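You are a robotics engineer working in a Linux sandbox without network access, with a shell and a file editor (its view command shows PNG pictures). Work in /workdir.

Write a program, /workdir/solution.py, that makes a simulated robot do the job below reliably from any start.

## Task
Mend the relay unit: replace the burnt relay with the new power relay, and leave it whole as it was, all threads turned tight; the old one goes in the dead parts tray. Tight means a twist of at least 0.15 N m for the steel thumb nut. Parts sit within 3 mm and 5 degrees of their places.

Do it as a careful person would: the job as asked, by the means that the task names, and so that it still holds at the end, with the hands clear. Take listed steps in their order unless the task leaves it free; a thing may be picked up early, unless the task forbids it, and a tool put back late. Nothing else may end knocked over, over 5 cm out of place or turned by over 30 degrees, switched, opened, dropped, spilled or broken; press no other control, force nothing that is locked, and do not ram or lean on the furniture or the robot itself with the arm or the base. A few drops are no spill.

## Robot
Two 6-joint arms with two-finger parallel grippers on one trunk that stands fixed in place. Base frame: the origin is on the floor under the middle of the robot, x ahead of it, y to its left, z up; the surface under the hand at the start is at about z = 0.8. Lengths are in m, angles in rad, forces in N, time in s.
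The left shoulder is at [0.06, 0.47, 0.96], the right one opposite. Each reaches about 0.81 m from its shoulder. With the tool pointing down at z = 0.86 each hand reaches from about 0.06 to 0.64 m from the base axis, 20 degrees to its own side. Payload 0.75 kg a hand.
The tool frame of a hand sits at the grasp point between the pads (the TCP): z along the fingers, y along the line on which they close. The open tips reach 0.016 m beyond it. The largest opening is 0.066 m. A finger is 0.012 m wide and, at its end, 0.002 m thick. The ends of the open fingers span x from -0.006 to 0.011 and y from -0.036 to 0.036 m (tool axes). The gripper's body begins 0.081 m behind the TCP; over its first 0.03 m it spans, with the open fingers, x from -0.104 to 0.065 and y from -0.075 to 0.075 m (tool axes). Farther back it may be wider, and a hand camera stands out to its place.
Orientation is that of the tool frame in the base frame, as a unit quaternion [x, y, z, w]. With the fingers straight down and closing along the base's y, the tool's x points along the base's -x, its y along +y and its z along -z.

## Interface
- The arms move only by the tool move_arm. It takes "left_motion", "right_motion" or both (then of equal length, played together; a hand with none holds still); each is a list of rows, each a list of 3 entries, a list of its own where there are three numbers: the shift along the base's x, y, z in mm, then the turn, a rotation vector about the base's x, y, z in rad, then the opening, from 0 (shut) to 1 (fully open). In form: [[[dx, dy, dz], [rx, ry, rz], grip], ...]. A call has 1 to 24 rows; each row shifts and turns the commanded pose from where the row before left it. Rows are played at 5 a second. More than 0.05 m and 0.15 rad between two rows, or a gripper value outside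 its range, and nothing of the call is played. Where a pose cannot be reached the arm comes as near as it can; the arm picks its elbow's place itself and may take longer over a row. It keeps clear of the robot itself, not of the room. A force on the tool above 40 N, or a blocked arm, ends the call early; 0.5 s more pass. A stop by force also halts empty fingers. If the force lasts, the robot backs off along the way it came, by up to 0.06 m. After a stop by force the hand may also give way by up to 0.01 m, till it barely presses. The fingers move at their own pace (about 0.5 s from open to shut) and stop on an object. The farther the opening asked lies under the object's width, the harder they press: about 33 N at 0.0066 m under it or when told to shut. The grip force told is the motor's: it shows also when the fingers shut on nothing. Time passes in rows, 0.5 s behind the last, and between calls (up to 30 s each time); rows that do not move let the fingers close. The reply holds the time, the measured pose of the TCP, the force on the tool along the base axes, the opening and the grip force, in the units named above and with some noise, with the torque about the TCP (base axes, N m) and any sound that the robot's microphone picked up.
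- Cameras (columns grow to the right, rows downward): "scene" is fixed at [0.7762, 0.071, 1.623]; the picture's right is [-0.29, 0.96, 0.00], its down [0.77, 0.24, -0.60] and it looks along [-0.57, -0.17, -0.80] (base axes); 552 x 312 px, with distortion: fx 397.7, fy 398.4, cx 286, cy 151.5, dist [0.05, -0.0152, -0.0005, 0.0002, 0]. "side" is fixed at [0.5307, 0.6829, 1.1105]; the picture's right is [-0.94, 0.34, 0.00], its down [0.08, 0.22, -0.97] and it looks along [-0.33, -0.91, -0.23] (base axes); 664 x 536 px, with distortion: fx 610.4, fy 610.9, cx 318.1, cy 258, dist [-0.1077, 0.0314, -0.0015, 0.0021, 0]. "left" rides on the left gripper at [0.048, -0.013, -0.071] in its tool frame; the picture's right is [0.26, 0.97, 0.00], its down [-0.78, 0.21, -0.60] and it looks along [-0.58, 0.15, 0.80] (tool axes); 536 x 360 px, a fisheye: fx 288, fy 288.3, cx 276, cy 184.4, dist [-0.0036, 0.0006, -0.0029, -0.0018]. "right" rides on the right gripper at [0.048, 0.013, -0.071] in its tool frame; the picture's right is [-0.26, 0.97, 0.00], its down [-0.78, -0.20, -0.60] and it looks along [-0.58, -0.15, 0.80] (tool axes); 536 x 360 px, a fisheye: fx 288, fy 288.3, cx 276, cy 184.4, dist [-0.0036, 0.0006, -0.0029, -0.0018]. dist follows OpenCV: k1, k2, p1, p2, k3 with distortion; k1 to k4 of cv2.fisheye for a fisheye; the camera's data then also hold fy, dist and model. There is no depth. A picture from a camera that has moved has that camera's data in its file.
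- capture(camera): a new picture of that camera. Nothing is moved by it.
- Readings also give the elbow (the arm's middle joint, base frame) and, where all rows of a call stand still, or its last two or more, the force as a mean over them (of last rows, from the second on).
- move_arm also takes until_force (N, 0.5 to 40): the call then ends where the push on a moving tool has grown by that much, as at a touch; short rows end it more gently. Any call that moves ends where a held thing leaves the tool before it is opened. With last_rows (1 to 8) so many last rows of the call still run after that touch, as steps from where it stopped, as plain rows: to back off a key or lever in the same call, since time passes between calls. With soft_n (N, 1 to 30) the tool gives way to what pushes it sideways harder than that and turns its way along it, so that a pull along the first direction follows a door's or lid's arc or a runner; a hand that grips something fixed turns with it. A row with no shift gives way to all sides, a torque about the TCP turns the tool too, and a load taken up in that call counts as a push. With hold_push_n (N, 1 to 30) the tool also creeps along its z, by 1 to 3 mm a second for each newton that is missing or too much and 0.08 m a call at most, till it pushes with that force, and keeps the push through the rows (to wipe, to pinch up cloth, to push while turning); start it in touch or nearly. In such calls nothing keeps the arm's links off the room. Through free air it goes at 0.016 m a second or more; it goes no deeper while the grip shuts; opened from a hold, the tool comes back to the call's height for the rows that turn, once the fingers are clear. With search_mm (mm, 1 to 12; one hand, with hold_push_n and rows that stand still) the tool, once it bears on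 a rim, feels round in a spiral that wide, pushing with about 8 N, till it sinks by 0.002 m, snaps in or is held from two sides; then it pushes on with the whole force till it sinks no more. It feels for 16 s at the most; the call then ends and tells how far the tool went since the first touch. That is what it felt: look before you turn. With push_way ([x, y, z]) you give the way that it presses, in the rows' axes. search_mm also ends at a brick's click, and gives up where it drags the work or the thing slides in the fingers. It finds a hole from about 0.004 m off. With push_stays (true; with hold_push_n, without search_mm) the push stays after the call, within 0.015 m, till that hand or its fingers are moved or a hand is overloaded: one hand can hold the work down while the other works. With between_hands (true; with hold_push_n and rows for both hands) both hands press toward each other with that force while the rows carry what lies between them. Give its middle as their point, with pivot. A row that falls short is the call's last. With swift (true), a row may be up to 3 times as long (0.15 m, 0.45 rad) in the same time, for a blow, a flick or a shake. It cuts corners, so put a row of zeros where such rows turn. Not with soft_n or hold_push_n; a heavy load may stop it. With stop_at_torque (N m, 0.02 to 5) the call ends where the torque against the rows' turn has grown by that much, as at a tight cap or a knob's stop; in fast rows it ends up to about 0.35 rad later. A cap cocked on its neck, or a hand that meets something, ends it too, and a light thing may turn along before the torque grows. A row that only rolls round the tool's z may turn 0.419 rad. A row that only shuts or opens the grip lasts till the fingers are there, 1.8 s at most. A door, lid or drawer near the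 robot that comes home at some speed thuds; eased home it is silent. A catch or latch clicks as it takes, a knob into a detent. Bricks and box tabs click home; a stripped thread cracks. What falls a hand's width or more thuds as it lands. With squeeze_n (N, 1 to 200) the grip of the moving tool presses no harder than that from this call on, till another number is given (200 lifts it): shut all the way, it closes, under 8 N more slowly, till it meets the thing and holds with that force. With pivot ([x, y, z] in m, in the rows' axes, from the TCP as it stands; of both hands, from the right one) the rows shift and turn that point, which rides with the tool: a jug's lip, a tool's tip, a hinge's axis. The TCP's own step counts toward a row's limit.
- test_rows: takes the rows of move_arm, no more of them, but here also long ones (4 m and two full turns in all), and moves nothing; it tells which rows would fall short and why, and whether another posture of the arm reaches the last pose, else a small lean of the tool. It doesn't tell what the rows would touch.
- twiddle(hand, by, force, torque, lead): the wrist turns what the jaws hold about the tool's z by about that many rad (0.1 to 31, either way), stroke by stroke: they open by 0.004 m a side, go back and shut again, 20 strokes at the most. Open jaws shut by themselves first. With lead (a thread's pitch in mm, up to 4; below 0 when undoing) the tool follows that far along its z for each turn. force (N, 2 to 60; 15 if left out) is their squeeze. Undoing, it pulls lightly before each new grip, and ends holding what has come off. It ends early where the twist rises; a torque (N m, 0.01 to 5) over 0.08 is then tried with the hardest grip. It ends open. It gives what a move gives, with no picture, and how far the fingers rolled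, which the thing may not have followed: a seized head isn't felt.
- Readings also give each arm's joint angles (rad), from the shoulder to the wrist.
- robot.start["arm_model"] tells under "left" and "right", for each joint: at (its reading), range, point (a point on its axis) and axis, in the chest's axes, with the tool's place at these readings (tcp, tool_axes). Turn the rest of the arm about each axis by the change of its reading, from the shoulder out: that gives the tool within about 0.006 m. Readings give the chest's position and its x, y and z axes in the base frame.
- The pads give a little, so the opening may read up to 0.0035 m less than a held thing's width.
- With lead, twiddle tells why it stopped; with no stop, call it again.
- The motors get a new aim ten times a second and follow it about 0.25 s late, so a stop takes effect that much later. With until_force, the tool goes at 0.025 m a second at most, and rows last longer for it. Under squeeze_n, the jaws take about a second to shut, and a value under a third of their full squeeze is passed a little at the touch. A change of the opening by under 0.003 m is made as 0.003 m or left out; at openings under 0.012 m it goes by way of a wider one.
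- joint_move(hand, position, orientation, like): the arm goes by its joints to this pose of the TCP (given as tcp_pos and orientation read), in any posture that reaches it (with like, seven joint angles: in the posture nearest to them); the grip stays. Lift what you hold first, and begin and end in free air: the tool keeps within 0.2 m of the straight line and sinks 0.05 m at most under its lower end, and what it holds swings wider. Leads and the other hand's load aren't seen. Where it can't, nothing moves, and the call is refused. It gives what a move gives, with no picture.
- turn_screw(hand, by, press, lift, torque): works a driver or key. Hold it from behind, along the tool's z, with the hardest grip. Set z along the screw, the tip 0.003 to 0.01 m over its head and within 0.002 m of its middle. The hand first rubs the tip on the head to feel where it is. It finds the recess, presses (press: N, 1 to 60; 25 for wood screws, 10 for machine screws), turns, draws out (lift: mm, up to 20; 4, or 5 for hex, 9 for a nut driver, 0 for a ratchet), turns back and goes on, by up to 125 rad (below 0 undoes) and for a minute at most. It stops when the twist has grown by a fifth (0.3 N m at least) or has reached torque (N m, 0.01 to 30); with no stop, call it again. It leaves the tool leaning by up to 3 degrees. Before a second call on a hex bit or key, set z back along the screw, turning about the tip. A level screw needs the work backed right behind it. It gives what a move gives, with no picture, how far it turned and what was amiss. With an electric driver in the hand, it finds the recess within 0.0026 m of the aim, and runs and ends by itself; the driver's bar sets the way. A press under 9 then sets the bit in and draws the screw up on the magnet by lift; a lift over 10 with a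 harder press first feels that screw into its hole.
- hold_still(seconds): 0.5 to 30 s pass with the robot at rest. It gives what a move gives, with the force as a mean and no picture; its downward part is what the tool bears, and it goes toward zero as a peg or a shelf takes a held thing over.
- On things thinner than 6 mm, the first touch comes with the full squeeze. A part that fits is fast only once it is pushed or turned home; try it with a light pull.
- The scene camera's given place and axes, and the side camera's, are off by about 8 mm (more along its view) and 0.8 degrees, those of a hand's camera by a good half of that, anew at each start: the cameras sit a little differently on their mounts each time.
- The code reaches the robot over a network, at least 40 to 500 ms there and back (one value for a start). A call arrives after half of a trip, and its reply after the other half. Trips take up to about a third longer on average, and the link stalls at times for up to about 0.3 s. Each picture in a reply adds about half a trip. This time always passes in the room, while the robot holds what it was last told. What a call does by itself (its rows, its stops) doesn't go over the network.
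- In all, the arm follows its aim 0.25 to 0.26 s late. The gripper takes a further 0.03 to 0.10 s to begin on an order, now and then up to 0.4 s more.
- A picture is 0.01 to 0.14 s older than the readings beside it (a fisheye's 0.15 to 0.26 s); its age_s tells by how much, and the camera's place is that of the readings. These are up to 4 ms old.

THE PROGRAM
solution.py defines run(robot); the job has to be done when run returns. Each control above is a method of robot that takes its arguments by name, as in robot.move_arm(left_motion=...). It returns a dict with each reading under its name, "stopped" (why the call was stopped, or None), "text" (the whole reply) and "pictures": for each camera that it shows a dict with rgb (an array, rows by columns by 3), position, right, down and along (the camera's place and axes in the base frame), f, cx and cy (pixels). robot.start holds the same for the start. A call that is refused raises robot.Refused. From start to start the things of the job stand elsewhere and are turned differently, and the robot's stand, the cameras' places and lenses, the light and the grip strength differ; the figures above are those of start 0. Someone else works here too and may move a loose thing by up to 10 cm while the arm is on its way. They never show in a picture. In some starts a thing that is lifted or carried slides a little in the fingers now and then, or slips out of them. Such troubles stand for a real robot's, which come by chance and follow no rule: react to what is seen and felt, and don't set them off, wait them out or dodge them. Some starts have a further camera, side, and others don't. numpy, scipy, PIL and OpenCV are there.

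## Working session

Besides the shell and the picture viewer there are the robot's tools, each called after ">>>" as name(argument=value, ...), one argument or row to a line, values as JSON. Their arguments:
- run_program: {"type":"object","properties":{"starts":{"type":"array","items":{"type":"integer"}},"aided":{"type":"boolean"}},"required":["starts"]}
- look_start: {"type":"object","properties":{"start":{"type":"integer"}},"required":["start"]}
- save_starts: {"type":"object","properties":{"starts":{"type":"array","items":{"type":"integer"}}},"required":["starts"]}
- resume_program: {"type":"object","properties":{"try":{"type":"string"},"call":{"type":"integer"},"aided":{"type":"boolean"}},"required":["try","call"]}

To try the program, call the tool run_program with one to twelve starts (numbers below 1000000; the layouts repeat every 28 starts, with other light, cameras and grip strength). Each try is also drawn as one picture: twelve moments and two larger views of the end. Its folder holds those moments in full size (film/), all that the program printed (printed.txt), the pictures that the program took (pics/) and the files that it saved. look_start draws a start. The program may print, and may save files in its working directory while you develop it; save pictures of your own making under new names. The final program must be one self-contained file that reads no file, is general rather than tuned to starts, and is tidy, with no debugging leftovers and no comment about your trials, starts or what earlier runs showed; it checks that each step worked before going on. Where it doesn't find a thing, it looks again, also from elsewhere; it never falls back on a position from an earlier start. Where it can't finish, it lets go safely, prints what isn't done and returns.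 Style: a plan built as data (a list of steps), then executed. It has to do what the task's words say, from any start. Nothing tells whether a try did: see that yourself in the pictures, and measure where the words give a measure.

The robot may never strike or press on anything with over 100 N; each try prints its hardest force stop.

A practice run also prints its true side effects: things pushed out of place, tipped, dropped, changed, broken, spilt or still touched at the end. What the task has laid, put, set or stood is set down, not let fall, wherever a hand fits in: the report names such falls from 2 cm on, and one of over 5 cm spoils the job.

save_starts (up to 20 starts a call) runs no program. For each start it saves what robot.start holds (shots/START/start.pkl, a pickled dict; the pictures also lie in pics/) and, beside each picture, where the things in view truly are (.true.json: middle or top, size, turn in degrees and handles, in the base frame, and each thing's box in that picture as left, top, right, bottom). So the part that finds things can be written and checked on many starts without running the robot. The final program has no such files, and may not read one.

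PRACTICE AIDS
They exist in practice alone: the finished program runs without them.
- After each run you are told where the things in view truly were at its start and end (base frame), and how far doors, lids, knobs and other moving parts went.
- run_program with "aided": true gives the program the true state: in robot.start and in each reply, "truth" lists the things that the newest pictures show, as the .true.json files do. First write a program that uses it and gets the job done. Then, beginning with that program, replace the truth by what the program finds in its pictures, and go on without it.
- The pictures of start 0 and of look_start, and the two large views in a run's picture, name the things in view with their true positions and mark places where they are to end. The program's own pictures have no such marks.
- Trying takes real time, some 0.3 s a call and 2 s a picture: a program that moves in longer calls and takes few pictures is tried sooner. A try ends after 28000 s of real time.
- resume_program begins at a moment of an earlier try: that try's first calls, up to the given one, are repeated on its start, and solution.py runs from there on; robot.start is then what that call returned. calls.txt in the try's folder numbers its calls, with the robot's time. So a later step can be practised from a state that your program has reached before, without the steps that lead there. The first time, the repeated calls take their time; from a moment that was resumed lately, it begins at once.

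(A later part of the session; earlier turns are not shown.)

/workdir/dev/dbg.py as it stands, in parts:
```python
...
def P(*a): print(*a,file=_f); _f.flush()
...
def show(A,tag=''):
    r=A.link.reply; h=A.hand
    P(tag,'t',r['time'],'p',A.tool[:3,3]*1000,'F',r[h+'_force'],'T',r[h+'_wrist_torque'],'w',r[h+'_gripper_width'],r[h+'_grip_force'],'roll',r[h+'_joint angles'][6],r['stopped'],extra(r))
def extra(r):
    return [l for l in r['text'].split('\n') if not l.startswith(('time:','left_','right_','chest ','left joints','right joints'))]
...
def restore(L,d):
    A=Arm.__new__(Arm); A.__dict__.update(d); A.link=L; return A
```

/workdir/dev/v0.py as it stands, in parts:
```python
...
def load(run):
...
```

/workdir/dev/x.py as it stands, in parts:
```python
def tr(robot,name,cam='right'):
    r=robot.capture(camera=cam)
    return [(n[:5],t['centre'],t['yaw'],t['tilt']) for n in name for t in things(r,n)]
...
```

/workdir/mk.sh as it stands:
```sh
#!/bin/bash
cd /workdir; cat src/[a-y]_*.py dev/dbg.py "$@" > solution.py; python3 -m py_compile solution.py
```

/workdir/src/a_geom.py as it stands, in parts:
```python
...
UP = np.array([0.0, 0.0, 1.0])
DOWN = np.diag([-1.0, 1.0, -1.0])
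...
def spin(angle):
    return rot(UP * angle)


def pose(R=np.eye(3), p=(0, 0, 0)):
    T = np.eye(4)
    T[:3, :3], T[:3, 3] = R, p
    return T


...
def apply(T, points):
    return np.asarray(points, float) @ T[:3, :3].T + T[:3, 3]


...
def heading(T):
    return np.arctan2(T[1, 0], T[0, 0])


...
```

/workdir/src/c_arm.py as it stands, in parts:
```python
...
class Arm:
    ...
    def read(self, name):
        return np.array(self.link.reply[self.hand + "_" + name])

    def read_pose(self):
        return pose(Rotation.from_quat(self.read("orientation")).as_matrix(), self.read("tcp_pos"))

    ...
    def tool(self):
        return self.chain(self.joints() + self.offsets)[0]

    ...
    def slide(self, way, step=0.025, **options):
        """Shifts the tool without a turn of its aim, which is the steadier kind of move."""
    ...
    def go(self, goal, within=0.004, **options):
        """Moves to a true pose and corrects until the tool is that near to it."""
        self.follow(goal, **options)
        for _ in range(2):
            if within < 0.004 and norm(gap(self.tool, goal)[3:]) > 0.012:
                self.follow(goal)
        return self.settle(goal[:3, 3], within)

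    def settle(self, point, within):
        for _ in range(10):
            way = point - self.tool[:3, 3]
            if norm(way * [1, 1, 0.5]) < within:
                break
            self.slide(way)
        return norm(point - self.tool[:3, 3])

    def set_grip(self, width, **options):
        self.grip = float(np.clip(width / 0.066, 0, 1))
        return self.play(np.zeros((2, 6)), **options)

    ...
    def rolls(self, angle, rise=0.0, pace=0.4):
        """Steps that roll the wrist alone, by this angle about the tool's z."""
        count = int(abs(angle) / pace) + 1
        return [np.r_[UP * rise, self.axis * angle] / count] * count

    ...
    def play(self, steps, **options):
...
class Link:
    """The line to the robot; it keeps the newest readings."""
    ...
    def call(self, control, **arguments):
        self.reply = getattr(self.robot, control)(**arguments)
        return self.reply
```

```bash
cd /workdir/runs/022_start15 && cut -c1-240 log.txt
```

```text
u [-0.52  0.34  0.18  1.49  2.63  2.49] 0.90 354
U [ 0.32 -0.11  0.8 ] [0. 0. 1.]
c0 [  3.37   4.44   1.04   0.82 -10.91   7.23] 0.99 177
grip t 584.6 p [ 359.32 -560.01  880.03] F [0.9, -0.5, 2.2] T [-0.1, 0.18, -0.11] w 0.0125 32.8 roll -1.759 None []
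c1 [ 0.6  -0.31 -0.44  6.8  -1.8  -3.08] 0.95 128
up t 590.9 p [ 360.15 -559.4   991.26] F [-0.2, 0.5, -6.9] T [-0.08, -0.07, -0.06] w 0.0125 32.9 roll -1.761 None []
d0 [ 0.07  0.18  0.02 -1.94  0.41 -0.22] 0.90 123
over t 604.2 p [ 320.8  -113.06  984.73] F [3.3, 4.4, 0.0] T [-0.07, -0.01, 0.1] w 0.0125 32.5 roll -0.546 None []
[ -0.34   0.04  81.53   1.93   4.63 -12.49] [('unit ', [0.319, -0.116, 0.946], -100.0, 1), ('relay', [0.319, -0.116, 0.849], -100.0, 0)]
d t 606.5 p [ 321.09 -112.96  962.91] F [0.2, 1.3, 1.4] T [-0.1, 0.01, -0.1] w 0.0125 33.2 roll -0.546 None []
d1 [ 0.04 -0.09  0.    0.7   0.32  1.08] 0.91 128
[  0.42   0.67  59.38   8.16  -0.81 -15.55]
d t 609.7 p [ 320.86 -114.07  943.33] F [0.3, 1.1, 1.6] T [-0.04, 0.04, -0.06] w 0.0125 32.9 roll -0.546 None []
d1 [ 0.03  0.06 -0.01 -0.52  0.24 -0.19] 0.89 122
[  0.17  -0.48  39.73   7.78  -0.58 -16.92]
d t 613.0 p [ 321.36 -113.67  926.2 ] F [1.3, 1.4, 0.9] T [-0.09, 0.06, 0.05] w 0.0125 33.4 roll -0.545 None []
d1 [ 0.01  0.04 -0.01 -0.37  0.01 -0.18] 0.93 127
[  0.55  -0.2   22.69   7.61  -0.51 -17.99]
[-0.53 -0.35 20.24 -7.48  4.24  9.28] [('unit ', [0.318, -0.115, 0.885], -99.0, 1), ('relay', [0.319, -0.116, 0.849], -100.0, 0)]
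d t 624.2 p [ 320.84 -111.66  920.46] F [3.7, 5.6, -0.2] T [-0.07, 0.07, -0.06] w 0.0125 33.0 roll -0.564 None []
[ 0.42  1.27 17.28  0.68 -1.85  8.84]
d t 625.2 p [ 320.55 -112.67  917.26] F [3.7, 5.9, -0.2] T [-0.08, 0.02, -0.08] w 0.0125 33.0 roll -0.564 None []
[ 0.42  0.24 14.07  0.5  -4.72  8.57]
d t 626.3 p [ 320.38 -113.38  914.19] F [3.2, 4.5, -0.1] T [-0.07, 0.07, 0.08] w 0.0125 32.6 roll -0.564 None []
[ 0.43 -0.05 10.99  4.6  -6.45  8.19]
d t 627.3 p [ 320.5  -113.39  911.91] F [3.3, 3.0, -0.9] T [-0.07, 0.06, 0.06] w 0.0125 33.4 roll -0.562 None []
[ 0.57  0.24  8.71  7.38 -6.69  7.94]
d t 628.4 p [ 320.11 -113.8   909.12] F [3.2, 2.2, 0.1] T [-0.07, 0.07, 0.0] w 0.0125 32.6 roll -0.56 None []
[  0.61  -0.06   5.92   8.53 -10.94   4.86]
d t 629.4 p [ 320.03 -113.41  907.64] F [2.4, 2.0, 0.8] T [-0.04, 0.03, 0.04] w 0.0125 33.0 roll -0.559 None []
[  0.54   0.63   4.44  11.33 -11.1    3.31]
d t 630.5 p [ 319.94 -114.21  905.24] F [1.9, 1.4, 1.4] T [-0.03, 0.07, 0.02] w 0.0125 33.0 roll -0.559 None []
[  0.47  -0.18   2.04  11.27 -11.21   4.48]
d t 631.5 p [ 320.74 -114.02  903.34] F [4.6, 2.6, 3.8] T [-0.25, 0.17, 0.04] w 0.0125 32.8 roll -0.557 None []
[  1.85  -0.02   0.15  11.   -16.82   4.39]
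d t 632.5 p [ 320.74 -113.72  902.95] F [5.0, 2.4, 8.6] T [-0.17, 0.25, 0.06] w 0.0125 33.0 roll -0.555 None []
[  1.99   0.41  -0.24  12.32 -18.24   1.5 ]
[('unit ', [0.319, -0.116, 0.864], -99.0, 0), ('relay', [0.319, -0.116, 0.849], -100.0, 0)]
e [-0.17  0.01 -0.55  0.83 -8.34 -0.07] 0.86 154
[('unit ', [0.318, -0.116, 0.864], -100.0, 0), ('relay', [0.319, -0.116, 0.849], -100.0, 0)]
n0 [ 3.06  1.61 -1.79  0.1   0.98 -0.  ] 0.95 84
nut t 647.6 p [ 269.51 -411.28  816.86] F [-0.8, 1.6, 5.4] T [0.03, 0.01, -0.04] w 0.0224 32.8 roll 0.194 None []
n1 [-0.21 -0.29 -1.    0.66  6.65  0.01] 0.95 58
H [-0.8  -0.43 17.64] [-0.01  0.   -1.  ]
n2 [ 0.5  -0.87  0.06 -3.31 -2.76  3.7 ] 0.87 117
n3h [-0.29 -0.02  0.67 -2.75 -5.04  0.  ] 0.92 54
n3 [-1.05  0.49  0.03  5.09  9.27 -5.01] 0.79 176
[-0.    0.11  2.39] [0.01 0.01 1.  ]
d t 675.1 p [ 320.68 -185.76  917.68] F [4.6, 4.9, 0.2] T [-0.04, 0.06, 0.1] w 0.0218 32.8 roll -2.704 None []
[-0.27  0.1   1.09]
d t 676.2 p [ 320.99 -185.47  916.31] F [3.7, 3.2, 1.0] T [-0.04, 0.1, 0.05] w 0.0218 33.3 roll -2.704 None []
[ 0.11  0.44 -0.29]
d t 677.2 p [ 321.11 -185.49  914.84] F [3.2, 2.3, 1.6] T [-0.04, 0.08, -0.02] w 0.0218 32.8 roll -2.704 None []
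[ 0.29  0.51 -1.76]
d t 678.3 p [ 321.12 -185.3   913.76] F [1.6, 1.7, 2.5] T [-0.04, 0.12, 0.05] w 0.0218 33.2 roll -2.704 None []
[ 0.34  0.74 -2.84]
d t 679.3 p [ 320.54 -185.81  910.57] F [0.5, 0.0, 2.1] T [-0.05, 0.09, 0.04] w 0.0218 33.0 roll -2.704 None []
[-0.21  0.24 -6.04]
d t 680.3 p [ 320.96 -185.52  909.29] F [0.2, 0.8, 2.5] T [-0.05, 0.08, 0.06] w 0.0218 33.1 roll -2.704 None []
[ 0.2   0.57 -7.32]
d t 681.4 p [ 320.57 -185.82  907.89] F [0.9, 0.4, 2.1] T [0.02, 0.12, 0.04] w 0.0218 33.1 roll -2.704 None []
[-0.19  0.26 -8.72]
d t 682.5 p [ 320.66 -185.82  907.78] F [0.2, 0.4, 6.0] T [-0.01, 0.11, 0.03] w 0.0218 32.9 roll -2.704 None []
[-0.09  0.23 -8.83]
d t 683.5 p [ 320.77 -185.82  907.79] F [3.7, 1.5, 10.8] T [-0.11, 0.15, -0.02] w 0.0218 32.8 roll -2.704 None []
[ 0.01  0.26 -8.81]
[('steel', [0.328, -0.412, 0.807], -6.0, 0), ('steel', [0.319, -0.187, 0.898], -179.0, 0)]
t t 688.4 p [ 320.8  -185.94  905.63] F [0.9, 1.2, 7.2] T [-0.03, -0.05, 0.09] w 0.0221 17.6 roll 2.78 None []
[('steel', [0.328, -0.412, 0.807], -6.0, 0), ('steel', [0.319, -0.187, 0.897], -132.0, 0), ('relay', [0.319, -0.116, 0.849], -100.0, 0)]
t t 699.2 p [ 320.11 -186.98  907.17] F [-2.1, -3.9, 0.4] T [-0.06, 0.08, 0.07] w 0.0227 12.5 roll 2.794 None []
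[('steel', [0.328, -0.412, 0.807], -6.0, 0), ('steel', [0.319, -0.187, 0.897], -84.0, 0), ('relay', [0.319, -0.116, 0.849], -100.0, 0)]
t t 710.0 p [ 320.68 -186.31  905.27] F [4.4, 4.5, 3.1] T [-0.02, 0.12, 0.08] w 0.0224 12.7 roll 2.782 None []
[('steel', [0.328, -0.412, 0.807], -6.0, 0), ('steel', [0.319, -0.187, 0.896], -39.0, 0), ('relay', [0.319, -0.116, 0.849], -100.0, 0)]
t t 723.0 p [ 320.59 -185.92  904.7 ] F [7.0, 6.9, -0.6] T [-0.04, 0.12, 0.05] w 0.0221 15.2 roll 2.784 None []
[('steel', [0.328, -0.412, 0.807], -6.0, 0), ('steel', [0.319, -0.187, 0.895], 18.0, 0), ('relay', [0.319, -0.116, 0.849], -100.0, 0)]
t t 735.6 p [ 320.34 -186.58  904.49] F [-0.5, -1.8, -0.5] T [-0.04, 0.0, 0.1] w 0.0227 12.6 roll 2.784 None []
[('steel', [0.328, -0.412, 0.807], -6.0, 0), ('steel', [0.319, -0.187, 0.894], 67.0, 0), ('relay', [0.319, -0.116, 0.849], -100.0, 0)]
t t 749.3 p [ 320.19 -187.38  903.52] F [-1.9, -2.0, 0.7] T [0.11, 0.06, 0.08] w 0.0224 12.6 roll 2.78 None []
[('steel', [0.328, -0.412, 0.807], -6.0, 0), ('steel', [0.319, -0.187, 0.893], 110.0, 0), ('relay', [0.319, -0.116, 0.849], -100.0, 0)]
t t 762.4 p [ 321.31 -184.51  901.51] F [-4.0, -4.1, 0.8] T [0.11, 0.03, 0.15] w 0.0221 15.1 roll 2.789 None []
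[('steel', [0.328, -0.412, 0.807], -6.0, 0), ('steel', [0.319, -0.187, 0.892], 171.0, 0), ('relay', [0.319, -0.116, 0.849], -100.0, 0)]
t t 774.3 p [ 324.75 -198.94  901.77] F [-2.6, -3.3, 1.6] T [0.03, 0.02, 0.0] w 0.0144 12.1 roll -1.094 stopped in row 5 (right hand): the torque grew by the amount asked; the commanded pose is now the measured one ['stopped in row 5 (right
[('steel', [0.328, -0.412, 0.807], -6.0, 0), ('steel', [0.319, -0.187, 0.892], 157.0, 0), ('relay', [0.319, -0.116, 0.849], -100.0, 0)]
```

```bash
cd /workdir && tail -32 runs/022_start15/calls.txt | awk '{printf "%s %s %s | ",$1,$2,$4}'; tail -2 runs/022_start15/log.txt | cut -c230-600
```

```text
505 716.5 move_arm | 506 717.6 move_arm | 507 719.6 move_arm | 508 723.0 move_arm | 509 723.2 capture | 510 727.5 move_arm | 511 728.5 move_arm | 512 729.6 move_arm | 513 731.4 move_arm | 514 735.6 move_arm | 515 735.8 capture | 516 740.1 move_arm | 517 741.1 move_arm | 518 742.2 move_arm | 519 743.2 move_arm | 520 745.0 move_arm | 521 749.3 move_arm | 522 749.4 capture | 523 753.5 move_arm | 524 754.5 move_arm | 525 755.6 move_arm | 526 756.6 move_arm | 527 758.5 move_arm | 528 762.4 move_arm | 529 762.5 capture | 530 766.9 move_arm | 531 767.9 move_arm | 532 768.9 move_arm | 533 770.0 move_arm | 534 772.0 move_arm | 535 774.3 move_arm | 536 774.4 capture | ow 5 (right hand): the torque grew by the amount asked; the commanded pose is now the measured one']
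```

```bash
cd /workdir && cat > dev/e13.py <<'E'
def run(robot):
    d=pickle.load(open('/workdir/runs/022_start15/s12.pkl','rb')); L=Link(robot); A=restore(L,d['A']); U=d['U']; Z=np.zeros(6)
    A.grip=0.; A.play([Z]*3,squeeze_n=200); A.play(A.rolls(4.4,-0.0007)); show(A,'t'); P(tr(robot,['steel thumb nut','relay unit'])[1:])
    for i in range(22):
        A.play(A.rolls(0.06)+[Z,Z]); P(i,A.tool[:3,3]*1000,A.read('joint angles')[6],A.read('wrist_torque'),A.read('force'),A.width,extra(L.reply))
        if i%3==2: P(tr(robot,['steel thumb nut','relay unit'])[1:])
    for i in range(22):
        A.play(A.rolls(-0.06)+[Z,Z]); P(i,A.tool[:3,3]*1000,A.read('joint angles')[6],A.read('wrist_torque'),A.read('force'),A.width,extra(L.reply))
        if i%3==2: P(tr(robot,['steel thumb nut','relay unit'])[1:])
E
./mk.sh dev/x.py dev/e13.py
```

```text
(no output)
```

>>> resume_program(
  try="022_start15",
  call=526,
  aided=true,
)

```text
start 15: the program ran to its end; ended at 820 s after 61 calls; force stops 0; side effects: ru nut is still touched; picture: runs/023_start15/film.png
truly, at the start (base frame, m): relay unit middle [0.322, -0.112, 0.849], turned -100.0 degrees; unit cover middle [0.322, -0.112, 0.864], turned -100.0 degrees; power relay middle [0.36, -0.317, 0.833], turned -83.0 degrees; steel thumb nut middle [0.346, -0.046, 0.892], turned -100.0 degrees; steel thumb nut middle [0.321, -0.183, 0.892], turned -100.0 degrees; dead parts tray top [0.37, 0.101, 0.804], turned -103.0 degrees; dead parts tray middle [0.37, 0.101, 0.812], turned -103.0 degrees; relay holder middle [0.358, -0.318, 0.814], turned -83.0 degrees; jumper board middle [0.567, -0.033, 0.811], turned -73.0 degrees; edge connector adapter middle [0.55, -0.099, 0.804], turned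 -95.0 degrees; chip tester power switch middle [0.567, 0.294, 0.845], slid to 0.0 (shut 0.0, open 0.012); tin signal modulator middle [0.578, -0.243, 0.813], turned -98.0 degrees; 20-pin memory chip marked 006 middle [0.554, -0.15, 0.805], turned -102.0 degrees; printer port bracket middle [0.627, -0.022, 0.813], turned -82.0 degrees; clear relay middle [0.598, -0.108, 0.812], turned -83.0 degrees; 20-pin memory chip marked 005 middle [0.564, -0.151, 0.805], turned -112.0 degrees
truly, at the end (base frame, m): relay unit middle [0.319, -0.116, 0.849], turned -100.0 degrees; unit cover middle [0.318, -0.116, 0.864], turned -100.0 degrees; power relay middle [0.299, -0.064, 0.855], turned -100.0 degrees; power relay middle [0.291, -0.111, 0.855], turned -100.0 degrees; power relay middle [0.283, -0.159, 0.855], turned -100.0 degrees; steel thumb nut middle [0.328, -0.412, 0.807], turned -6.0 degrees; steel thumb nut middle [0.319, -0.187, 0.892], turned -161.0 degrees; burnt relay middle [0.253, -0.281, 0.822], turned -101.0 degrees; dead parts tray top [0.37, 0.101, 0.804], turned -103.0 degrees; relay holder middle [0.356, -0.318, 0.814], turned -84.0 degrees; 20-pin memory chip marked 006 middle [0.554, -0.15, 0.805], turned -102.0 degrees; 20-pin memory chip marked 005 middle [0.564, -0.151, 0.805], turned -112.0 degrees; edge connector adapter middle [0.55, -0.099, 0.804], turned -95.0 degrees; 16-pin memory chip middle [0.578, -0.154, 0.805], turned -98.0 degrees; tin signal modulator middle [0.578, -0.243, 0.813], turned -98.0 degrees; red wire middle [0.581, -0.267, 0.803]
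truly, parts that move: chip tester power switch slides from 0 (shut) to 12 (open) mm: 0 at the start, 0 to 0 on the way, 0 at the end; chip tester test key slides from 0 (shut) to 2 (open) mm: -0 at the start, -0 to -0 on the way, -0 at the end
```

```bash
cd /workdir/runs/023_start15 && cut -c1-200 log.txt
```

```text
t t 761.8 p [ 321.9  -186.3   901.56] F [-2.4, -2.2, 5.3] T [0.23, -0.07, 0.11] w 0.0224 32.9 roll 1.684 None []
[('steel', [0.319, -0.187, 0.892], -171.0, 0), ('relay', [0.319, -0.116, 0.849], -100.0, 0)]
0 [ 321.91 -186.3   901.56] 1.745 [-0.01  0.    0.11] [-3.1 -2.9  5.3] 0.0224 []
1 [ 321.91 -186.3   901.56] 1.805 [ 0.08 -0.13  0.17] [-4.4 -3.5  5.7] 0.0224 []
2 [ 321.81 -186.4   901.56] 1.861 [ 0.05 -0.1   0.14] [-3.4 -3.4  3.9] 0.0224 []
[('steel', [0.319, -0.187, 0.892], 179.0, 0), ('relay', [0.319, -0.116, 0.849], -100.0, 0)]
3 [ 321.7  -186.4   901.55] 1.922 [-0.01 -0.04  0.13] [-3.  -2.5  5.1] 0.0224 []
4 [ 321.71 -186.39  901.56] 1.981 [ 0.04 -0.08  0.13] [-4.6 -4.5  4.2] 0.0224 []
5 [ 321.61 -186.4   901.56] 2.044 [ 0.04 -0.11  0.17] [-3.5 -2.9  4.6] 0.0224 []
[('steel', [0.319, -0.187, 0.892], 168.0, 0), ('relay', [0.319, -0.116, 0.849], -100.0, 0)]
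6 [ 321.62 -186.49  901.56] 2.101 [ 0.01 -0.12  0.16] [-4.9 -2.4  4.8] 0.0224 []
7 [ 321.51 -186.49  901.56] 2.161 [-0.01  0.03  0.13] [-3.1 -3.4  5.2] 0.0224 []
8 [ 321.4  -186.5   901.55] 2.232 [-0.17  0.18  0.06] [-2.7 -2.2  4.5] 0.0224 []
[('steel', [0.319, -0.187, 0.892], 158.0, 0), ('relay', [0.319, -0.116, 0.849], -100.0, 0)]
9 [ 321.39 -186.4   901.54] 2.283 [0.03 0.11 0.14] [-2.8 -3.2  4.6] 0.0224 []
10 [ 321.21 -186.39  901.55] 2.344 [-0.02  0.1   0.18] [-2.7 -4.5  4.5] 0.0224 []
11 [ 321.2  -186.3   901.55] 2.403 [0.   0.06 0.21] [-5.6 -4.5  4.4] 0.0224 []
[('steel', [0.319, -0.187, 0.892], 149.0, 0), ('relay', [0.319, -0.116, 0.849], -100.0, 0)]
12 [ 321.11 -186.2   901.56] 2.466 [-0.05  0.08  0.18] [-3.3 -3.4  2.1] 0.0224 []
13 [ 321.1  -185.9   901.56] 2.522 [-0.06  0.11  0.16] [-3.2 -3.7  1.7] 0.0221 []
14 [ 321.19 -185.4   901.47] 2.587 [-0.13  0.14  0.19] [-3.2 -1.3  3.4] 0.0221 []
[('steel', [0.319, -0.187, 0.892], 143.0, 0), ('relay', [0.319, -0.116, 0.849], -100.0, 0)]
15 [ 321.4  -184.91  901.39] 2.642 [-0.09  0.01  0.15] [-1.8 -1.9  4.1] 0.0218 []
16 [ 321.29 -184.9   901.47] 2.704 [ 0.14 -0.2   0.2 ] [-6.  -5.1  0.2] 0.0218 []
17 [ 321.4  -184.9   901.38] 2.756 [-0.05  0.07  0.21] [-1.8 -1.9  2.9] 0.0218 []
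[('steel', [0.319, -0.187, 0.892], 138.0, 0), ('relay', [0.319, -0.116, 0.849], -100.0, 0)]
18 [ 321.49 -185.    901.37] 2.829 [0.16 0.02 0.21] [-4.1 -3.1  3.5] 0.0218 []
19 [ 321.49 -185.    901.36] 2.876 [-0.01  0.02  0.22] [-2.5 -1.7  5.3] 0.0218 []
20 [ 321.39 -185.1   901.37] 2.941 [0.06 0.24 0.31] [-0.8 -1.8  6.1] 0.0218 []
[('steel', [0.319, -0.187, 0.892], 128.0, 0), ('relay', [0.319, -0.116, 0.849], -100.0, 0)]
21 [ 321.4  -185.1   901.38] 2.998 [0.04 0.06 0.25] [-4.1 -2.8  4.8] 0.0218 []
0 [ 321.41 -185.1   901.38] 2.955 [ 0.02 -0.23 -0.13] [-5.3 -4.6  1.6] 0.0218 []
1 [ 321.42 -185.1   901.39] 2.904 [ 0.04  0.36 -0.17] [-3.4 -2.3  3.7] 0.0218 []
2 [ 321.52 -185.    901.4 ] 2.84 [-0.01 -0.18 -0.1 ] [-5.2 -3.2  2.5] 0.0218 []
[('steel', [0.319, -0.187, 0.892], 133.0, 0), ('relay', [0.319, -0.116, 0.849], -100.0, 0)]
3 [ 321.5  -185.    901.48] 2.787 [ 0.15 -0.05 -0.19] [-5.2 -2.7  1.7] 0.0218 []
4 [ 321.71 -184.9   901.58] 2.717 [-0.02 -0.2  -0.14] [-5.4 -3.6  2.4] 0.0218 []
5 [ 321.7  -184.9   901.48] 2.653 [-0.05 -0.29 -0.11] [-3.1 -1.3  4.6] 0.0218 []
[('steel', [0.319, -0.187, 0.892], 143.0, 0), ('relay', [0.319, -0.116, 0.849], -100.0, 0)]
6 [ 321.62 -184.9   901.6 ] 2.597 [-0.04 -0.27 -0.12] [-5.4 -3.8  3.9] 0.0218 []
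7 [ 321.61 -184.9   901.59] 2.532 [ 0.   -0.28 -0.07] [-5.5 -3.9  3.9] 0.0218 []
8 [ 321.62 -184.9   901.5 ] 2.48 [-0.23  0.14 -0.14] [-0.5  1.7  7.2] 0.0218 []
[('steel', [0.319, -0.187, 0.892], 153.0, 0), ('relay', [0.319, -0.116, 0.849], -100.0, 0)]
9 [ 321.51 -184.9   901.58] 2.414 [-0.01 -0.22 -0.1 ] [-3.5 -0.9  4.2] 0.0218 []
10 [ 321.51 -184.9   901.58] 2.36 [ 0.05  0.26 -0.13] [-1.5  1.3  5.5] 0.0218 []
11 [ 321.41 -184.8   901.59] 2.297 [ 0.06 -0.27 -0.07] [-5.5 -2.9  3.6] 0.0218 []
[('steel', [0.319, -0.187, 0.892], 164.0, 0), ('relay', [0.319, -0.116, 0.849], -100.0, 0)]
12 [ 321.4  -184.8   901.58] 2.238 [ 0.04 -0.24 -0.11] [-6.2 -4.3  2.5] 0.0218 []
13 [ 321.41 -184.9   901.58] 2.178 [-0.22  0.17 -0.14] [-0.3  1.7  7.7] 0.0218 []
14 [ 321.31 -184.9   901.59] 2.114 [ 0.01 -0.19 -0.07] [-3.  -1.8  1.9] 0.0218 []
[('steel', [0.319, -0.187, 0.892], 174.0, 0), ('relay', [0.319, -0.116, 0.849], -100.0, 0)]
15 [ 321.3  -184.9   901.58] 2.056 [-0.18  0.16 -0.1 ] [0.5 2.1 6. ] 0.0218 []
16 [ 321.21 -184.91  901.59] 1.995 [-0.03 -0.09 -0.08] [-1.8 -2.   4.5] 0.0218 []
17 [ 321.2  -184.9   901.58] 1.941 [ 0.14  0.09 -0.08] [-1.   0.8  4.2] 0.0218 []
[('steel', [0.319, -0.187, 0.892], -176.0, 0), ('relay', [0.319, -0.116, 0.849], -100.0, 0)]
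18 [ 321.21 -184.9   901.59] 1.876 [ 0.   -0.04 -0.09] [-3.4 -1.4  4.6] 0.0218 []
19 [ 321.   -184.8   901.78] 1.813 [-0.02 -0.12 -0.08] [-4.5 -4.1  3.6] 0.0218 []
20 [ 321.   -184.8   901.68] 1.758 [-0.23  0.18 -0.13] [-1.6  0.   6.9] 0.0218 []
[('steel', [0.319, -0.187, 0.892], -165.0, 0), ('relay', [0.319, -0.116, 0.849], -100.0, 0)]
21 [ 321.   -184.8   901.68] 1.693 [-0.24  0.17 -0.11] [-1.3  0.1  6.6] 0.0218 []
```

```bash
cd /workdir && sed -n 556,560p runs/023_start15/calls.txt; cat > dev/e14.py <<'E'
def run(robot):
    d=pickle.load(open('/workdir/runs/022_start15/s12.pkl','rb')); L=Link(robot); A=restore(L,d['A']); U=d['U']; Z=np.zeros(6); n=apply(U,[0.07,0.012,0.103])
    def turn(a,k):
        for i in range(k):
            A.play(A.rolls(a,pace=0.05)+[Z,Z]); t=[A.read('wrist_torque')[2]]
            for j in range(2): L.call('hold_still',seconds=0.5); t.append(A.read('wrist_torque')[2])
            P(i,(A.tool[:3,3]-n)*1000,'%.0f'%np.degrees(A.read('joint angles')[6]),np.array(t),A.read('force'),A.width,extra(L.reply),[x[2] for x in tr(robot,['steel thumb nut','relay unit'])[-2:]])
    A.grip=0.5; A.play([Z]*3+A.rolls(-5)); A.settle(n,0.0005); A.set_grip(0)
    turn(0.14,22); turn(-0.14,12)
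E
./mk.sh dev/x.py dev/e14.py
```

```text
556 789.3 s move_arm
557 789.4 s capture
558 790.8 s move_arm
559 792.0 s move_arm
560 793.2 s move_arm
```

>>> resume_program(
  try="023_start15",
  call=558,
  aided=true,
)

```text
start 15: the program ran to its end; ended at 945 s after 146 calls; force stops 0; side effects: none; picture: runs/024_start15/film.png
truly, at the start (base frame, m): relay unit middle [0.322, -0.112, 0.849], turned -100.0 degrees; unit cover middle [0.322, -0.112, 0.864], turned -100.0 degrees; power relay middle [0.36, -0.317, 0.833], turned -83.0 degrees; steel thumb nut middle [0.346, -0.046, 0.892], turned -100.0 degrees; steel thumb nut middle [0.321, -0.183, 0.892], turned -100.0 degrees; dead parts tray top [0.37, 0.101, 0.804], turned -103.0 degrees; dead parts tray middle [0.37, 0.101, 0.812], turned -103.0 degrees; relay holder middle [0.358, -0.318, 0.814], turned -83.0 degrees; jumper board middle [0.567, -0.033, 0.811], turned -73.0 degrees; edge connector adapter middle [0.55, -0.099, 0.804], turned -95.0 degrees; chip tester power switch middle [0.567, 0.294, 0.845], slid to 0.0 (shut 0.0, open 0.012); tin signal modulator middle [0.578, -0.243, 0.813], turned -98.0 degrees; 20-pin memory chip marked 006 middle [0.554, -0.15, 0.805], turned -102.0 degrees; printer port bracket middle [0.627, -0.022, 0.813], turned -82.0 degrees; clear relay middle [0.598, -0.108, 0.812], turned -83.0 degrees; 20-pin memory chip marked 005 middle [0.564, -0.151, 0.805], turned -112.0 degrees
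truly, at the end (base frame, m): relay unit middle [0.322, -0.114, 0.849], turned -98.0 degrees; unit cover middle [0.321, -0.114, 0.864], turned -98.0 degrees; steel thumb nut middle [0.328, -0.412, 0.807], turned -6.0 degrees; steel thumb nut middle [0.324, -0.185, 0.892], turned 127.0 degrees; burnt relay middle [0.253, -0.281, 0.822], turned -101.0 degrees; dead parts tray top [0.37, 0.101, 0.804], turned -103.0 degrees; relay holder middle [0.356, -0.318, 0.814], turned -84.0 degrees; 20-pin memory chip marked 006 middle [0.554, -0.15, 0.805], turned -102.0 degrees; 20-pin memory chip marked 005 middle [0.564, -0.151, 0.805], turned -112.0 degrees; edge connector adapter middle [0.55, -0.099, 0.804], turned -95.0 degrees; tin signal modulator middle [0.578, -0.243, 0.813], turned -98.0 degrees; 16-pin memory chip middle [0.578, -0.154, 0.805], turned -98.0 degrees; red wire middle [0.581, -0.267, 0.803]; orange wire middle [0.589, -0.266, 0.805]; blue wire middle [0.59, -0.281, 0.804]; slot cover middle [0.597, -0.178, 0.805], turned -59.0 degrees
truly, parts that move: chip tester power switch slides from 0 (shut) to 12 (open) mm: 0 at the start, 0 to 0 on the way, 0 at the end
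```

```bash
cd /workdir/runs/024_start15 && cut -c1-200 log.txt
```

```text
0 [0.46 0.74 0.05] -106 [0.25 0.21 0.22] [-3.1 -3.7  0.8] 0.0224 [] [125.0, -100.0]
1 [0.97 0.53 0.06] -98 [0.17 0.14 0.16] [-1.2 -1.4  0. ] 0.0218 [] [125.0, -100.0]
2 [ 2.08 -0.46  0.04] -91 [0.39 0.39 0.29] [-3.6 -5.1 -0.3] 0.0218 [] [125.0, -100.0]
3 [ 2.9  -1.95 -0.06] -82 [0.3  0.25 0.21] [ 1.5 -0.5  3.8] 0.0221 [] [125.0, -100.0]
4 [ 3.1  -3.34  0.01] -74 [0.29 0.27 0.23] [-1.8 -3.1  1.6] 0.0218 [] [125.0, -100.0]
5 [ 3.3  -4.94 -0.02] -66 [0.05 0.09 0.07] [-1.2 -4.   5.7] 0.0211 [] [125.0, -100.0]
6 [ 2.98 -6.43 -0.08] -58 [0.11 0.13 0.11] [-4.  -9.1  4.1] 0.0202 [] [125.0, -100.0]
7 [ 2.07 -8.02  0.08] -50 [0.29 0.24 0.25] [-5.  -7.7  6.2] 0.0192 [] [125.0, -100.0]
8 [ 0.97 -9.92 -0.15] -42 [0.31 0.15 0.12] [-4.6 -8.6  7.5] 0.0182 [] [125.0, -100.0]
9 [ -0.95 -10.9   -0.2 ] -34 [0.25 0.17 0.14] [ -6.8 -11.6  10. ] 0.016 [] [125.0, -100.0]
10 [  0.17 -14.88  -0.57] -26 [-0.07 -0.05 -0.03] [-0.1  0.5 -0.4] 0.0 [] [127.0, -98.0]
11 [ -0.5  -14.78  -0.54] -19 [0.12 0.09 0.11] [0.1 0.1 1.8] 0.0 [] [127.0, -98.0]
12 [ -1.47 -14.28  -0.62] -11 [0.15 0.08 0.1 ] [-1.1  0.1  0.7] 0.0 [] [127.0, -98.0]
13 [ -2.55 -14.37  -0.7 ] -4 [0.11 0.19 0.14] [0.8 0.1 3.9] 0.0 [] [127.0, -98.0]
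14 [ -3.72 -14.26  -0.49] 4 [0.15 0.15 0.12] [-2.7 -0.4  3.7] 0.0 [] [127.0, -98.0]
15 [ -4.78 -13.76  -0.56] 12 [0.16 0.12 0.09] [-3.4 -1.1  3.4] 0.0 [] [127.0, -98.0]
16 [ -5.86 -13.66  -0.83] 19 [0.16 0.17 0.17] [-2.   0.   6.2] 0.0 [] [127.0, -98.0]
17 [ -6.72 -13.17  -0.59] 27 [0.16 0.12 0.12] [-3.  -0.4  6.3] 0.0 [] [127.0, -98.0]
18 [ -7.5  -12.57  -0.77] 35 [0.17 0.09 0.11] [-3.4  0.1  5.7] 0.0 [] [127.0, -98.0]
19 [ -8.16 -11.79  -0.5 ] 43 [0.12 0.1  0.07] [-3.7  0.2  6.1] 0.0 [] [127.0, -98.0]
20 [ -8.73 -10.8   -0.66] 51 [0.08 0.08 0.1 ] [-3.8  0.5  5.8] 0.0 [] [127.0, -98.0]
21 [ -9.01 -10.02  -0.92] 59 [0.11 0.05 0.06] [-4.6  0.5  4.8] 0.0 [] [127.0, -98.0]
0 [ -7.92 -11.22  -0.74] 51 [0.02 0.07 0.06] [-5.3 -1.1  4.3] 0.0 [] [127.0, -98.0]
1 [ -7.42 -12.62  -0.86] 43 [-0.09 -0.02  0.02] [-6.9 -2.   2.1] 0.0 [] [127.0, -98.0]
2 [ -5.95 -13.6   -0.81] 35 [-0.07 -0.03 -0.04] [-4.1 -1.   4. ] 0.0 [] [127.0, -98.0]
3 [ -3.57 -15.5   -0.24] 28 [-0.06 -0.04 -0.04] [-6.3 -5.4  1.6] 0.0 [] [127.0, -98.0]
4 [ -2.49 -15.98  -0.18] 20 [-0.07 -0.05 -0.04] [-6.2 -5.3 -0.2] 0.0 [] [127.0, -98.0]
5 [ -1.21 -16.59  -0.3 ] 12 [-0.1  -0.07 -0.09] [-5.  -5.2  0.5] 0.0 [] [127.0, -98.0]
6 [ -0.04 -16.68  -0.13] 5 [-0.13 -0.06 -0.06] [-2.7 -4.2  2.5] 0.0 [] [127.0, -98.0]
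7 [  0.81 -17.18  -0.48] -3 [-0.03 -0.08 -0.09] [-4.  -3.9 -0.8] 0.0 [] [127.0, -98.0]
8 [  1.21 -16.78  -0.28] -11 [-0.12 -0.09 -0.1 ] [-4.  -3.9 -0.4] 0.0 [] [127.0, -98.0]
9 [  0.86 -16.68  -0.41] -18 [-0.11 -0.09 -0.07] [-2.8 -2.5  0.1] 0.0 [] [127.0, -98.0]
10 [  1.43 -16.48  -0.14] -26 [-0.1  -0.1  -0.09] [-3.5 -3.6  0.5] 0.0 [] [127.0, -98.0]
11 [  1.07 -15.49   0.14] -34 [-0.13 -0.1  -0.14] [-0.8 -0.7  0.7] 0.0 [] [127.0, -98.0]
```

```bash
cd /workdir && cat > dev/e15.py <<'E'
def run(robot):
    d=pickle.load(open('/workdir/runs/022_start15/s12.pkl','rb')); L=Link(robot); A=restore(L,d['A']); U=d['U']; Z=np.zeros(6); n=apply(U,[0.07,0.012,0.103])
    A.grip=0.5; A.play([Z]*3+A.rolls(-3))
    for a,pace,tq in((0.5,0.05,0.15),(0.5,0.05,0.25),(0.5,0.05,0.35),(0.5,0.05,0.5),(0.5,0.15,0.5),(0.5,0.3,0.5),(-0.3,0.03,0.1),(-0.3,0.03,0.15),(-0.3,0.03,0.2),(-0.3,0.03,0.3),(-0.3,0.03,0.1)):
        A.set_grip(0.033); A.lag*=0; A.go(pose(spin(0)@DOWN,n),0.0006); A.axis=A.read_pose()[:3,2]; A.set_grip(0); q=A.read('joint angles')[6]; t0=A.read('wrist_torque')[2]
        A.play(A.rolls(a,pace=pace),stop_at_torque=tq)
        P(a,pace,tq,(A.tool[:3,3]-n)*1000,'%.1f'%np.degrees(A.read('joint angles')[6]-q),t0,A.read('wrist_torque')[2],A.read('force'),A.width,[x[:40] for x in extra(L.reply)],[x[2] for x in tr(robot,['steel thumb nut','relay unit'])[-2:]])
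E
./mk.sh dev/x.py dev/e15.py
```

```text
(no output)
```

>>> resume_program(
  try="023_start15",
  call=558,
  aided=true,
)

```text
start 15: the program ran to its end; ended at 915 s after 95 calls; force stops 0; side effects: ru nut is still touched; picture: runs/025_start15/film.png
truly, at the start (base frame, m): relay unit middle [0.322, -0.112, 0.849], turned -100.0 degrees; unit cover middle [0.322, -0.112, 0.864], turned -100.0 degrees; power relay middle [0.36, -0.317, 0.833], turned -83.0 degrees; steel thumb nut middle [0.346, -0.046, 0.892], turned -100.0 degrees; steel thumb nut middle [0.321, -0.183, 0.892], turned -100.0 degrees; dead parts tray top [0.37, 0.101, 0.804], turned -103.0 degrees; dead parts tray middle [0.37, 0.101, 0.812], turned -103.0 degrees; relay holder middle [0.358, -0.318, 0.814], turned -83.0 degrees; jumper board middle [0.567, -0.033, 0.811], turned -73.0 degrees; edge connector adapter middle [0.55, -0.099, 0.804], turned -95.0 degrees; chip tester power switch middle [0.567, 0.294, 0.845], slid to 0.0 (shut 0.0, open 0.012); tin signal modulator middle [0.578, -0.243, 0.813], turned -98.0 degrees; 20-pin memory chip marked 006 middle [0.554, -0.15, 0.805], turned -102.0 degrees; printer port bracket middle [0.627, -0.022, 0.813], turned -82.0 degrees; clear relay middle [0.598, -0.108, 0.812], turned -83.0 degrees; 20-pin memory chip marked 005 middle [0.564, -0.151, 0.805], turned -112.0 degrees
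truly, at the end (base frame, m): relay unit middle [0.319, -0.116, 0.849], turned -100.0 degrees; unit cover middle [0.318, -0.116, 0.864], turned -100.0 degrees; steel thumb nut middle [0.328, -0.412, 0.807], turned -6.0 degrees; steel thumb nut middle [0.319, -0.187, 0.892], turned 128.0 degrees; burnt relay middle [0.253, -0.281, 0.822], turned -101.0 degrees; dead parts tray top [0.37, 0.101, 0.804], turned -103.0 degrees; relay holder middle [0.356, -0.318, 0.814], turned -84.0 degrees; 20-pin memory chip marked 006 middle [0.554, -0.15, 0.805], turned -102.0 degrees; 20-pin memory chip marked 005 middle [0.564, -0.151, 0.805], turned -112.0 degrees; edge connector adapter middle [0.55, -0.099, 0.804], turned -95.0 degrees; 16-pin memory chip middle [0.578, -0.154, 0.805], turned -98.0 degrees; tin signal modulator middle [0.578, -0.243, 0.813], turned -98.0 degrees; red wire middle [0.581, -0.267, 0.803]; orange wire middle [0.589, -0.266, 0.805]; slot cover middle [0.597, -0.178, 0.805], turned -59.0 degrees; clear relay middle [0.598, -0.108, 0.812], turned -83.0 degrees
truly, parts that move: chip tester power switch slides from 0 (shut) to 12 (open) mm: 0 at the start, 0 to 0 on the way, 0 at the end
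```

```bash
cd /workdir/runs/025_start15 && cut -c1-200 log.txt
```

```text
0.5 0.05 0.15 [-1.51  0.5  -0.9 ] 6.5 -0.07 -0.29 [ 0.6  1.4 -0.4] 0.0218 ['stopped in row 4 (right hand): the torqu'] [126.0, -100.0]
0.5 0.05 0.25 [-3.72  2.59  0.23] 28.2 -0.11 0.25 [0.5 3.6 0.4] 0.0211 [] [126.0, -100.0]
0.5 0.05 0.35 [-2.52  2.22 -0.8 ] 29.3 -0.02 0.19 [-5.  -4.7  0. ] 0.0218 [] [125.0, -100.0]
0.5 0.05 0.5 [-2.3   1.93  0.51] 28.7 0.02 0.12 [-5.6 -5.5  1.3] 0.0218 [] [125.0, -100.0]
0.5 0.15 0.5 [-2.35  2.01  0.17] 28.4 -0.11 0.21 [2.1 5.4 0.2] 0.0218 [] [125.0, -100.0]
0.5 0.3 0.5 [-2.97  2.09  1.19] 28.0 -0.09 0.2 [2.2 5.  0.7] 0.0214 [] [125.0, -100.0]
-0.3 0.03 0.1 [-0.17  0.02  0.21] -0.7 -0.09 0.15 [-0.4  0.   1.2] 0.0221 ['stopped in row 3 (right hand): the torqu'] [125.0, -100.0]
-0.3 0.03 0.15 [-2.57 -1.37  0.18] -17.2 -0.1 -0.28 [0.5 3.2 1.9] 0.0218 [] [126.0, -100.0]
-0.3 0.03 0.2 [-0.49  0.33  0.09] -1.5 0.06 0.15 [-1.8 -2.1 -0.4] 0.0221 ['stopped in row 3 (right hand): the torqu'] [126.0, -100.0]
-0.3 0.03 0.3 [-2.29 -1.16  0.26] -17.1 -0.05 -0.24 [1.4 4.3 2. ] 0.0218 [] [127.0, -100.0]
-0.3 0.03 0.1 [0.47 0.11 0.38] -0.9 0.11 0.26 [-2.1 -2.1  0.5] 0.0224 ['stopped in row 3 (right hand): the torqu'] [128.0, -100.0]
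```

```bash
cd /workdir && cat > dev/e16.py <<'E'
def run(robot):
    d=pickle.load(open('/workdir/runs/013_start15/s1.pkl','rb')); L=Link(robot); A=restore(L,d['A']); U=d['U']; Z=np.zeros(6); n=apply(U,[0.07,0.012,0.103]); A.axis=A.read_pose()[:3,2]
    def st(): return [x[2] for x in tr(robot,['steel thumb nut','relay unit'])]
    P(st())
    for a,pace,tq in((-0.3,0.03,0.08),(-0.3,0.03,0.12),(-0.3,0.03,0.16),(-0.3,0.03,0.2),(-0.3,0.03,0.2),(0.5,0.05,0.1),(0.5,0.05,0.13),(0.5,0.05,0.16),(0.5,0.05,0.18),(0.5,0.05,0.2),(0.5,0.05,0.22),(0.5,0.05,0.22),(-0.3,0.03,0.3),(-0.3,0.03,0.3)):
        A.set_grip(0.033); A.lag*=0; A.go(pose(spin(0)@DOWN,n),0.0006); A.axis=A.read_pose()[:3,2]; A.play(A.rolls(np.sign(a)*0.1)); A.set_grip(0); q=A.read('joint angles')[6]; t0=A.read('wrist_torque')[2]
        A.play(A.rolls(a,pace=pace),stop_at_torque=tq)
        P(a,pace,tq,(A.tool[:3,3]-n)*1000,'%.1f'%np.degrees(A.read('joint angles')[6]-q),t0,A.read('wrist_torque')[2],A.read('force'),A.width,[x[:20] for x in extra(L.reply)],st())
    A.set_grip(0.033); A.slide(UP*0.04); R=spin(heading(U)+np.pi)@DOWN
    A.go(pose(R,apply(U,[0,0,0.14]))); A.go(pose(R,apply(U,[0,0,0.104])),0.001); A.set_grip(0)
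    for w in([1,0,0],[0,-1,0],[-0.7,0.7,0]):
        for i in range(7):
            s=U[:3,:3]@w*0.008; A.play([np.r_[s/2,0,0,0]]*2); P(w,A.tool[:3,3]*1000,A.read('force'),A.read('wrist_torque'),A.width,extra(L.reply),tr(robot,['relay unit']))
E
./mk.sh dev/x.py dev/e16.py
```

```text
(no output)
```

>>> resume_program(
  try="013_start15",
  call=29,
  aided=true,
)

```text
start 15: the program ran to its end; ended at 269 s after 194 calls; force stops 1, the hardest at 40 N; side effects: ru cover is still touched; picture: runs/026_start15/film.png
truly, at the start (base frame, m): relay unit middle [0.322, -0.112, 0.849], turned -100.0 degrees; unit cover middle [0.322, -0.112, 0.864], turned -100.0 degrees; power relay middle [0.36, -0.317, 0.833], turned -83.0 degrees; steel thumb nut middle [0.346, -0.046, 0.892], turned -100.0 degrees; steel thumb nut middle [0.321, -0.183, 0.892], turned -100.0 degrees; dead parts tray top [0.37, 0.101, 0.804], turned -103.0 degrees; dead parts tray middle [0.37, 0.101, 0.812], turned -103.0 degrees; relay holder middle [0.358, -0.318, 0.814], turned -83.0 degrees; jumper board middle [0.567, -0.033, 0.811], turned -73.0 degrees; edge connector adapter middle [0.55, -0.099, 0.804], turned -95.0 degrees; chip tester power switch middle [0.567, 0.294, 0.845], slid to 0.0 (shut 0.0, open 0.012); tin signal modulator middle [0.578, -0.243, 0.813], turned -98.0 degrees; 20-pin memory chip marked 006 middle [0.554, -0.15, 0.805], turned -102.0 degrees; printer port bracket middle [0.627, -0.022, 0.813], turned -82.0 degrees; clear relay middle [0.598, -0.108, 0.812], turned -83.0 degrees; 20-pin memory chip marked 005 middle [0.564, -0.151, 0.805], turned -112.0 degrees
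truly, at the end (base frame, m): relay unit middle [0.288, -0.162, 0.849], turned -103.0 degrees; unit cover middle [0.288, -0.162, 0.864], turned -103.0 degrees; power relay middle [0.36, -0.317, 0.833], turned -83.0 degrees; steel thumb nut middle [0.316, -0.097, 0.892], turned -103.0 degrees; steel thumb nut middle [0.284, -0.233, 0.892], turned -101.0 degrees; dead parts tray top [0.37, 0.101, 0.804], turned -103.0 degrees; relay holder middle [0.358, -0.318, 0.814], turned -83.0 degrees; 20-pin memory chip marked 006 middle [0.554, -0.15, 0.805], turned -102.0 degrees; dead parts tray middle [0.37, 0.101, 0.812], turned -103.0 degrees; edge connector adapter middle [0.55, -0.099, 0.804], turned -95.0 degrees; 20-pin memory chip marked 005 middle [0.564, -0.151, 0.805], turned -112.0 degrees; 16-pin memory chip middle [0.578, -0.154, 0.805], turned -98.0 degrees; jumper board middle [0.567, -0.033, 0.811], turned -73.0 degrees; tin signal modulator middle [0.578, -0.243, 0.813], turned -98.0 degrees; clear relay middle [0.598, -0.108, 0.812], turned -83.0 degrees; slot cover middle [0.597, -0.178, 0.805], turned -59.0 degrees
truly, parts that move: chip tester power switch slides from 0 (shut) to 12 (open) mm: 0 at the start, 0 to 0 on the way, 0 at the end; chip tester test key slides from 0 (shut) to 2 (open) mm: -0 at the start, -0 to -0 on the way, -0 at the end
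```

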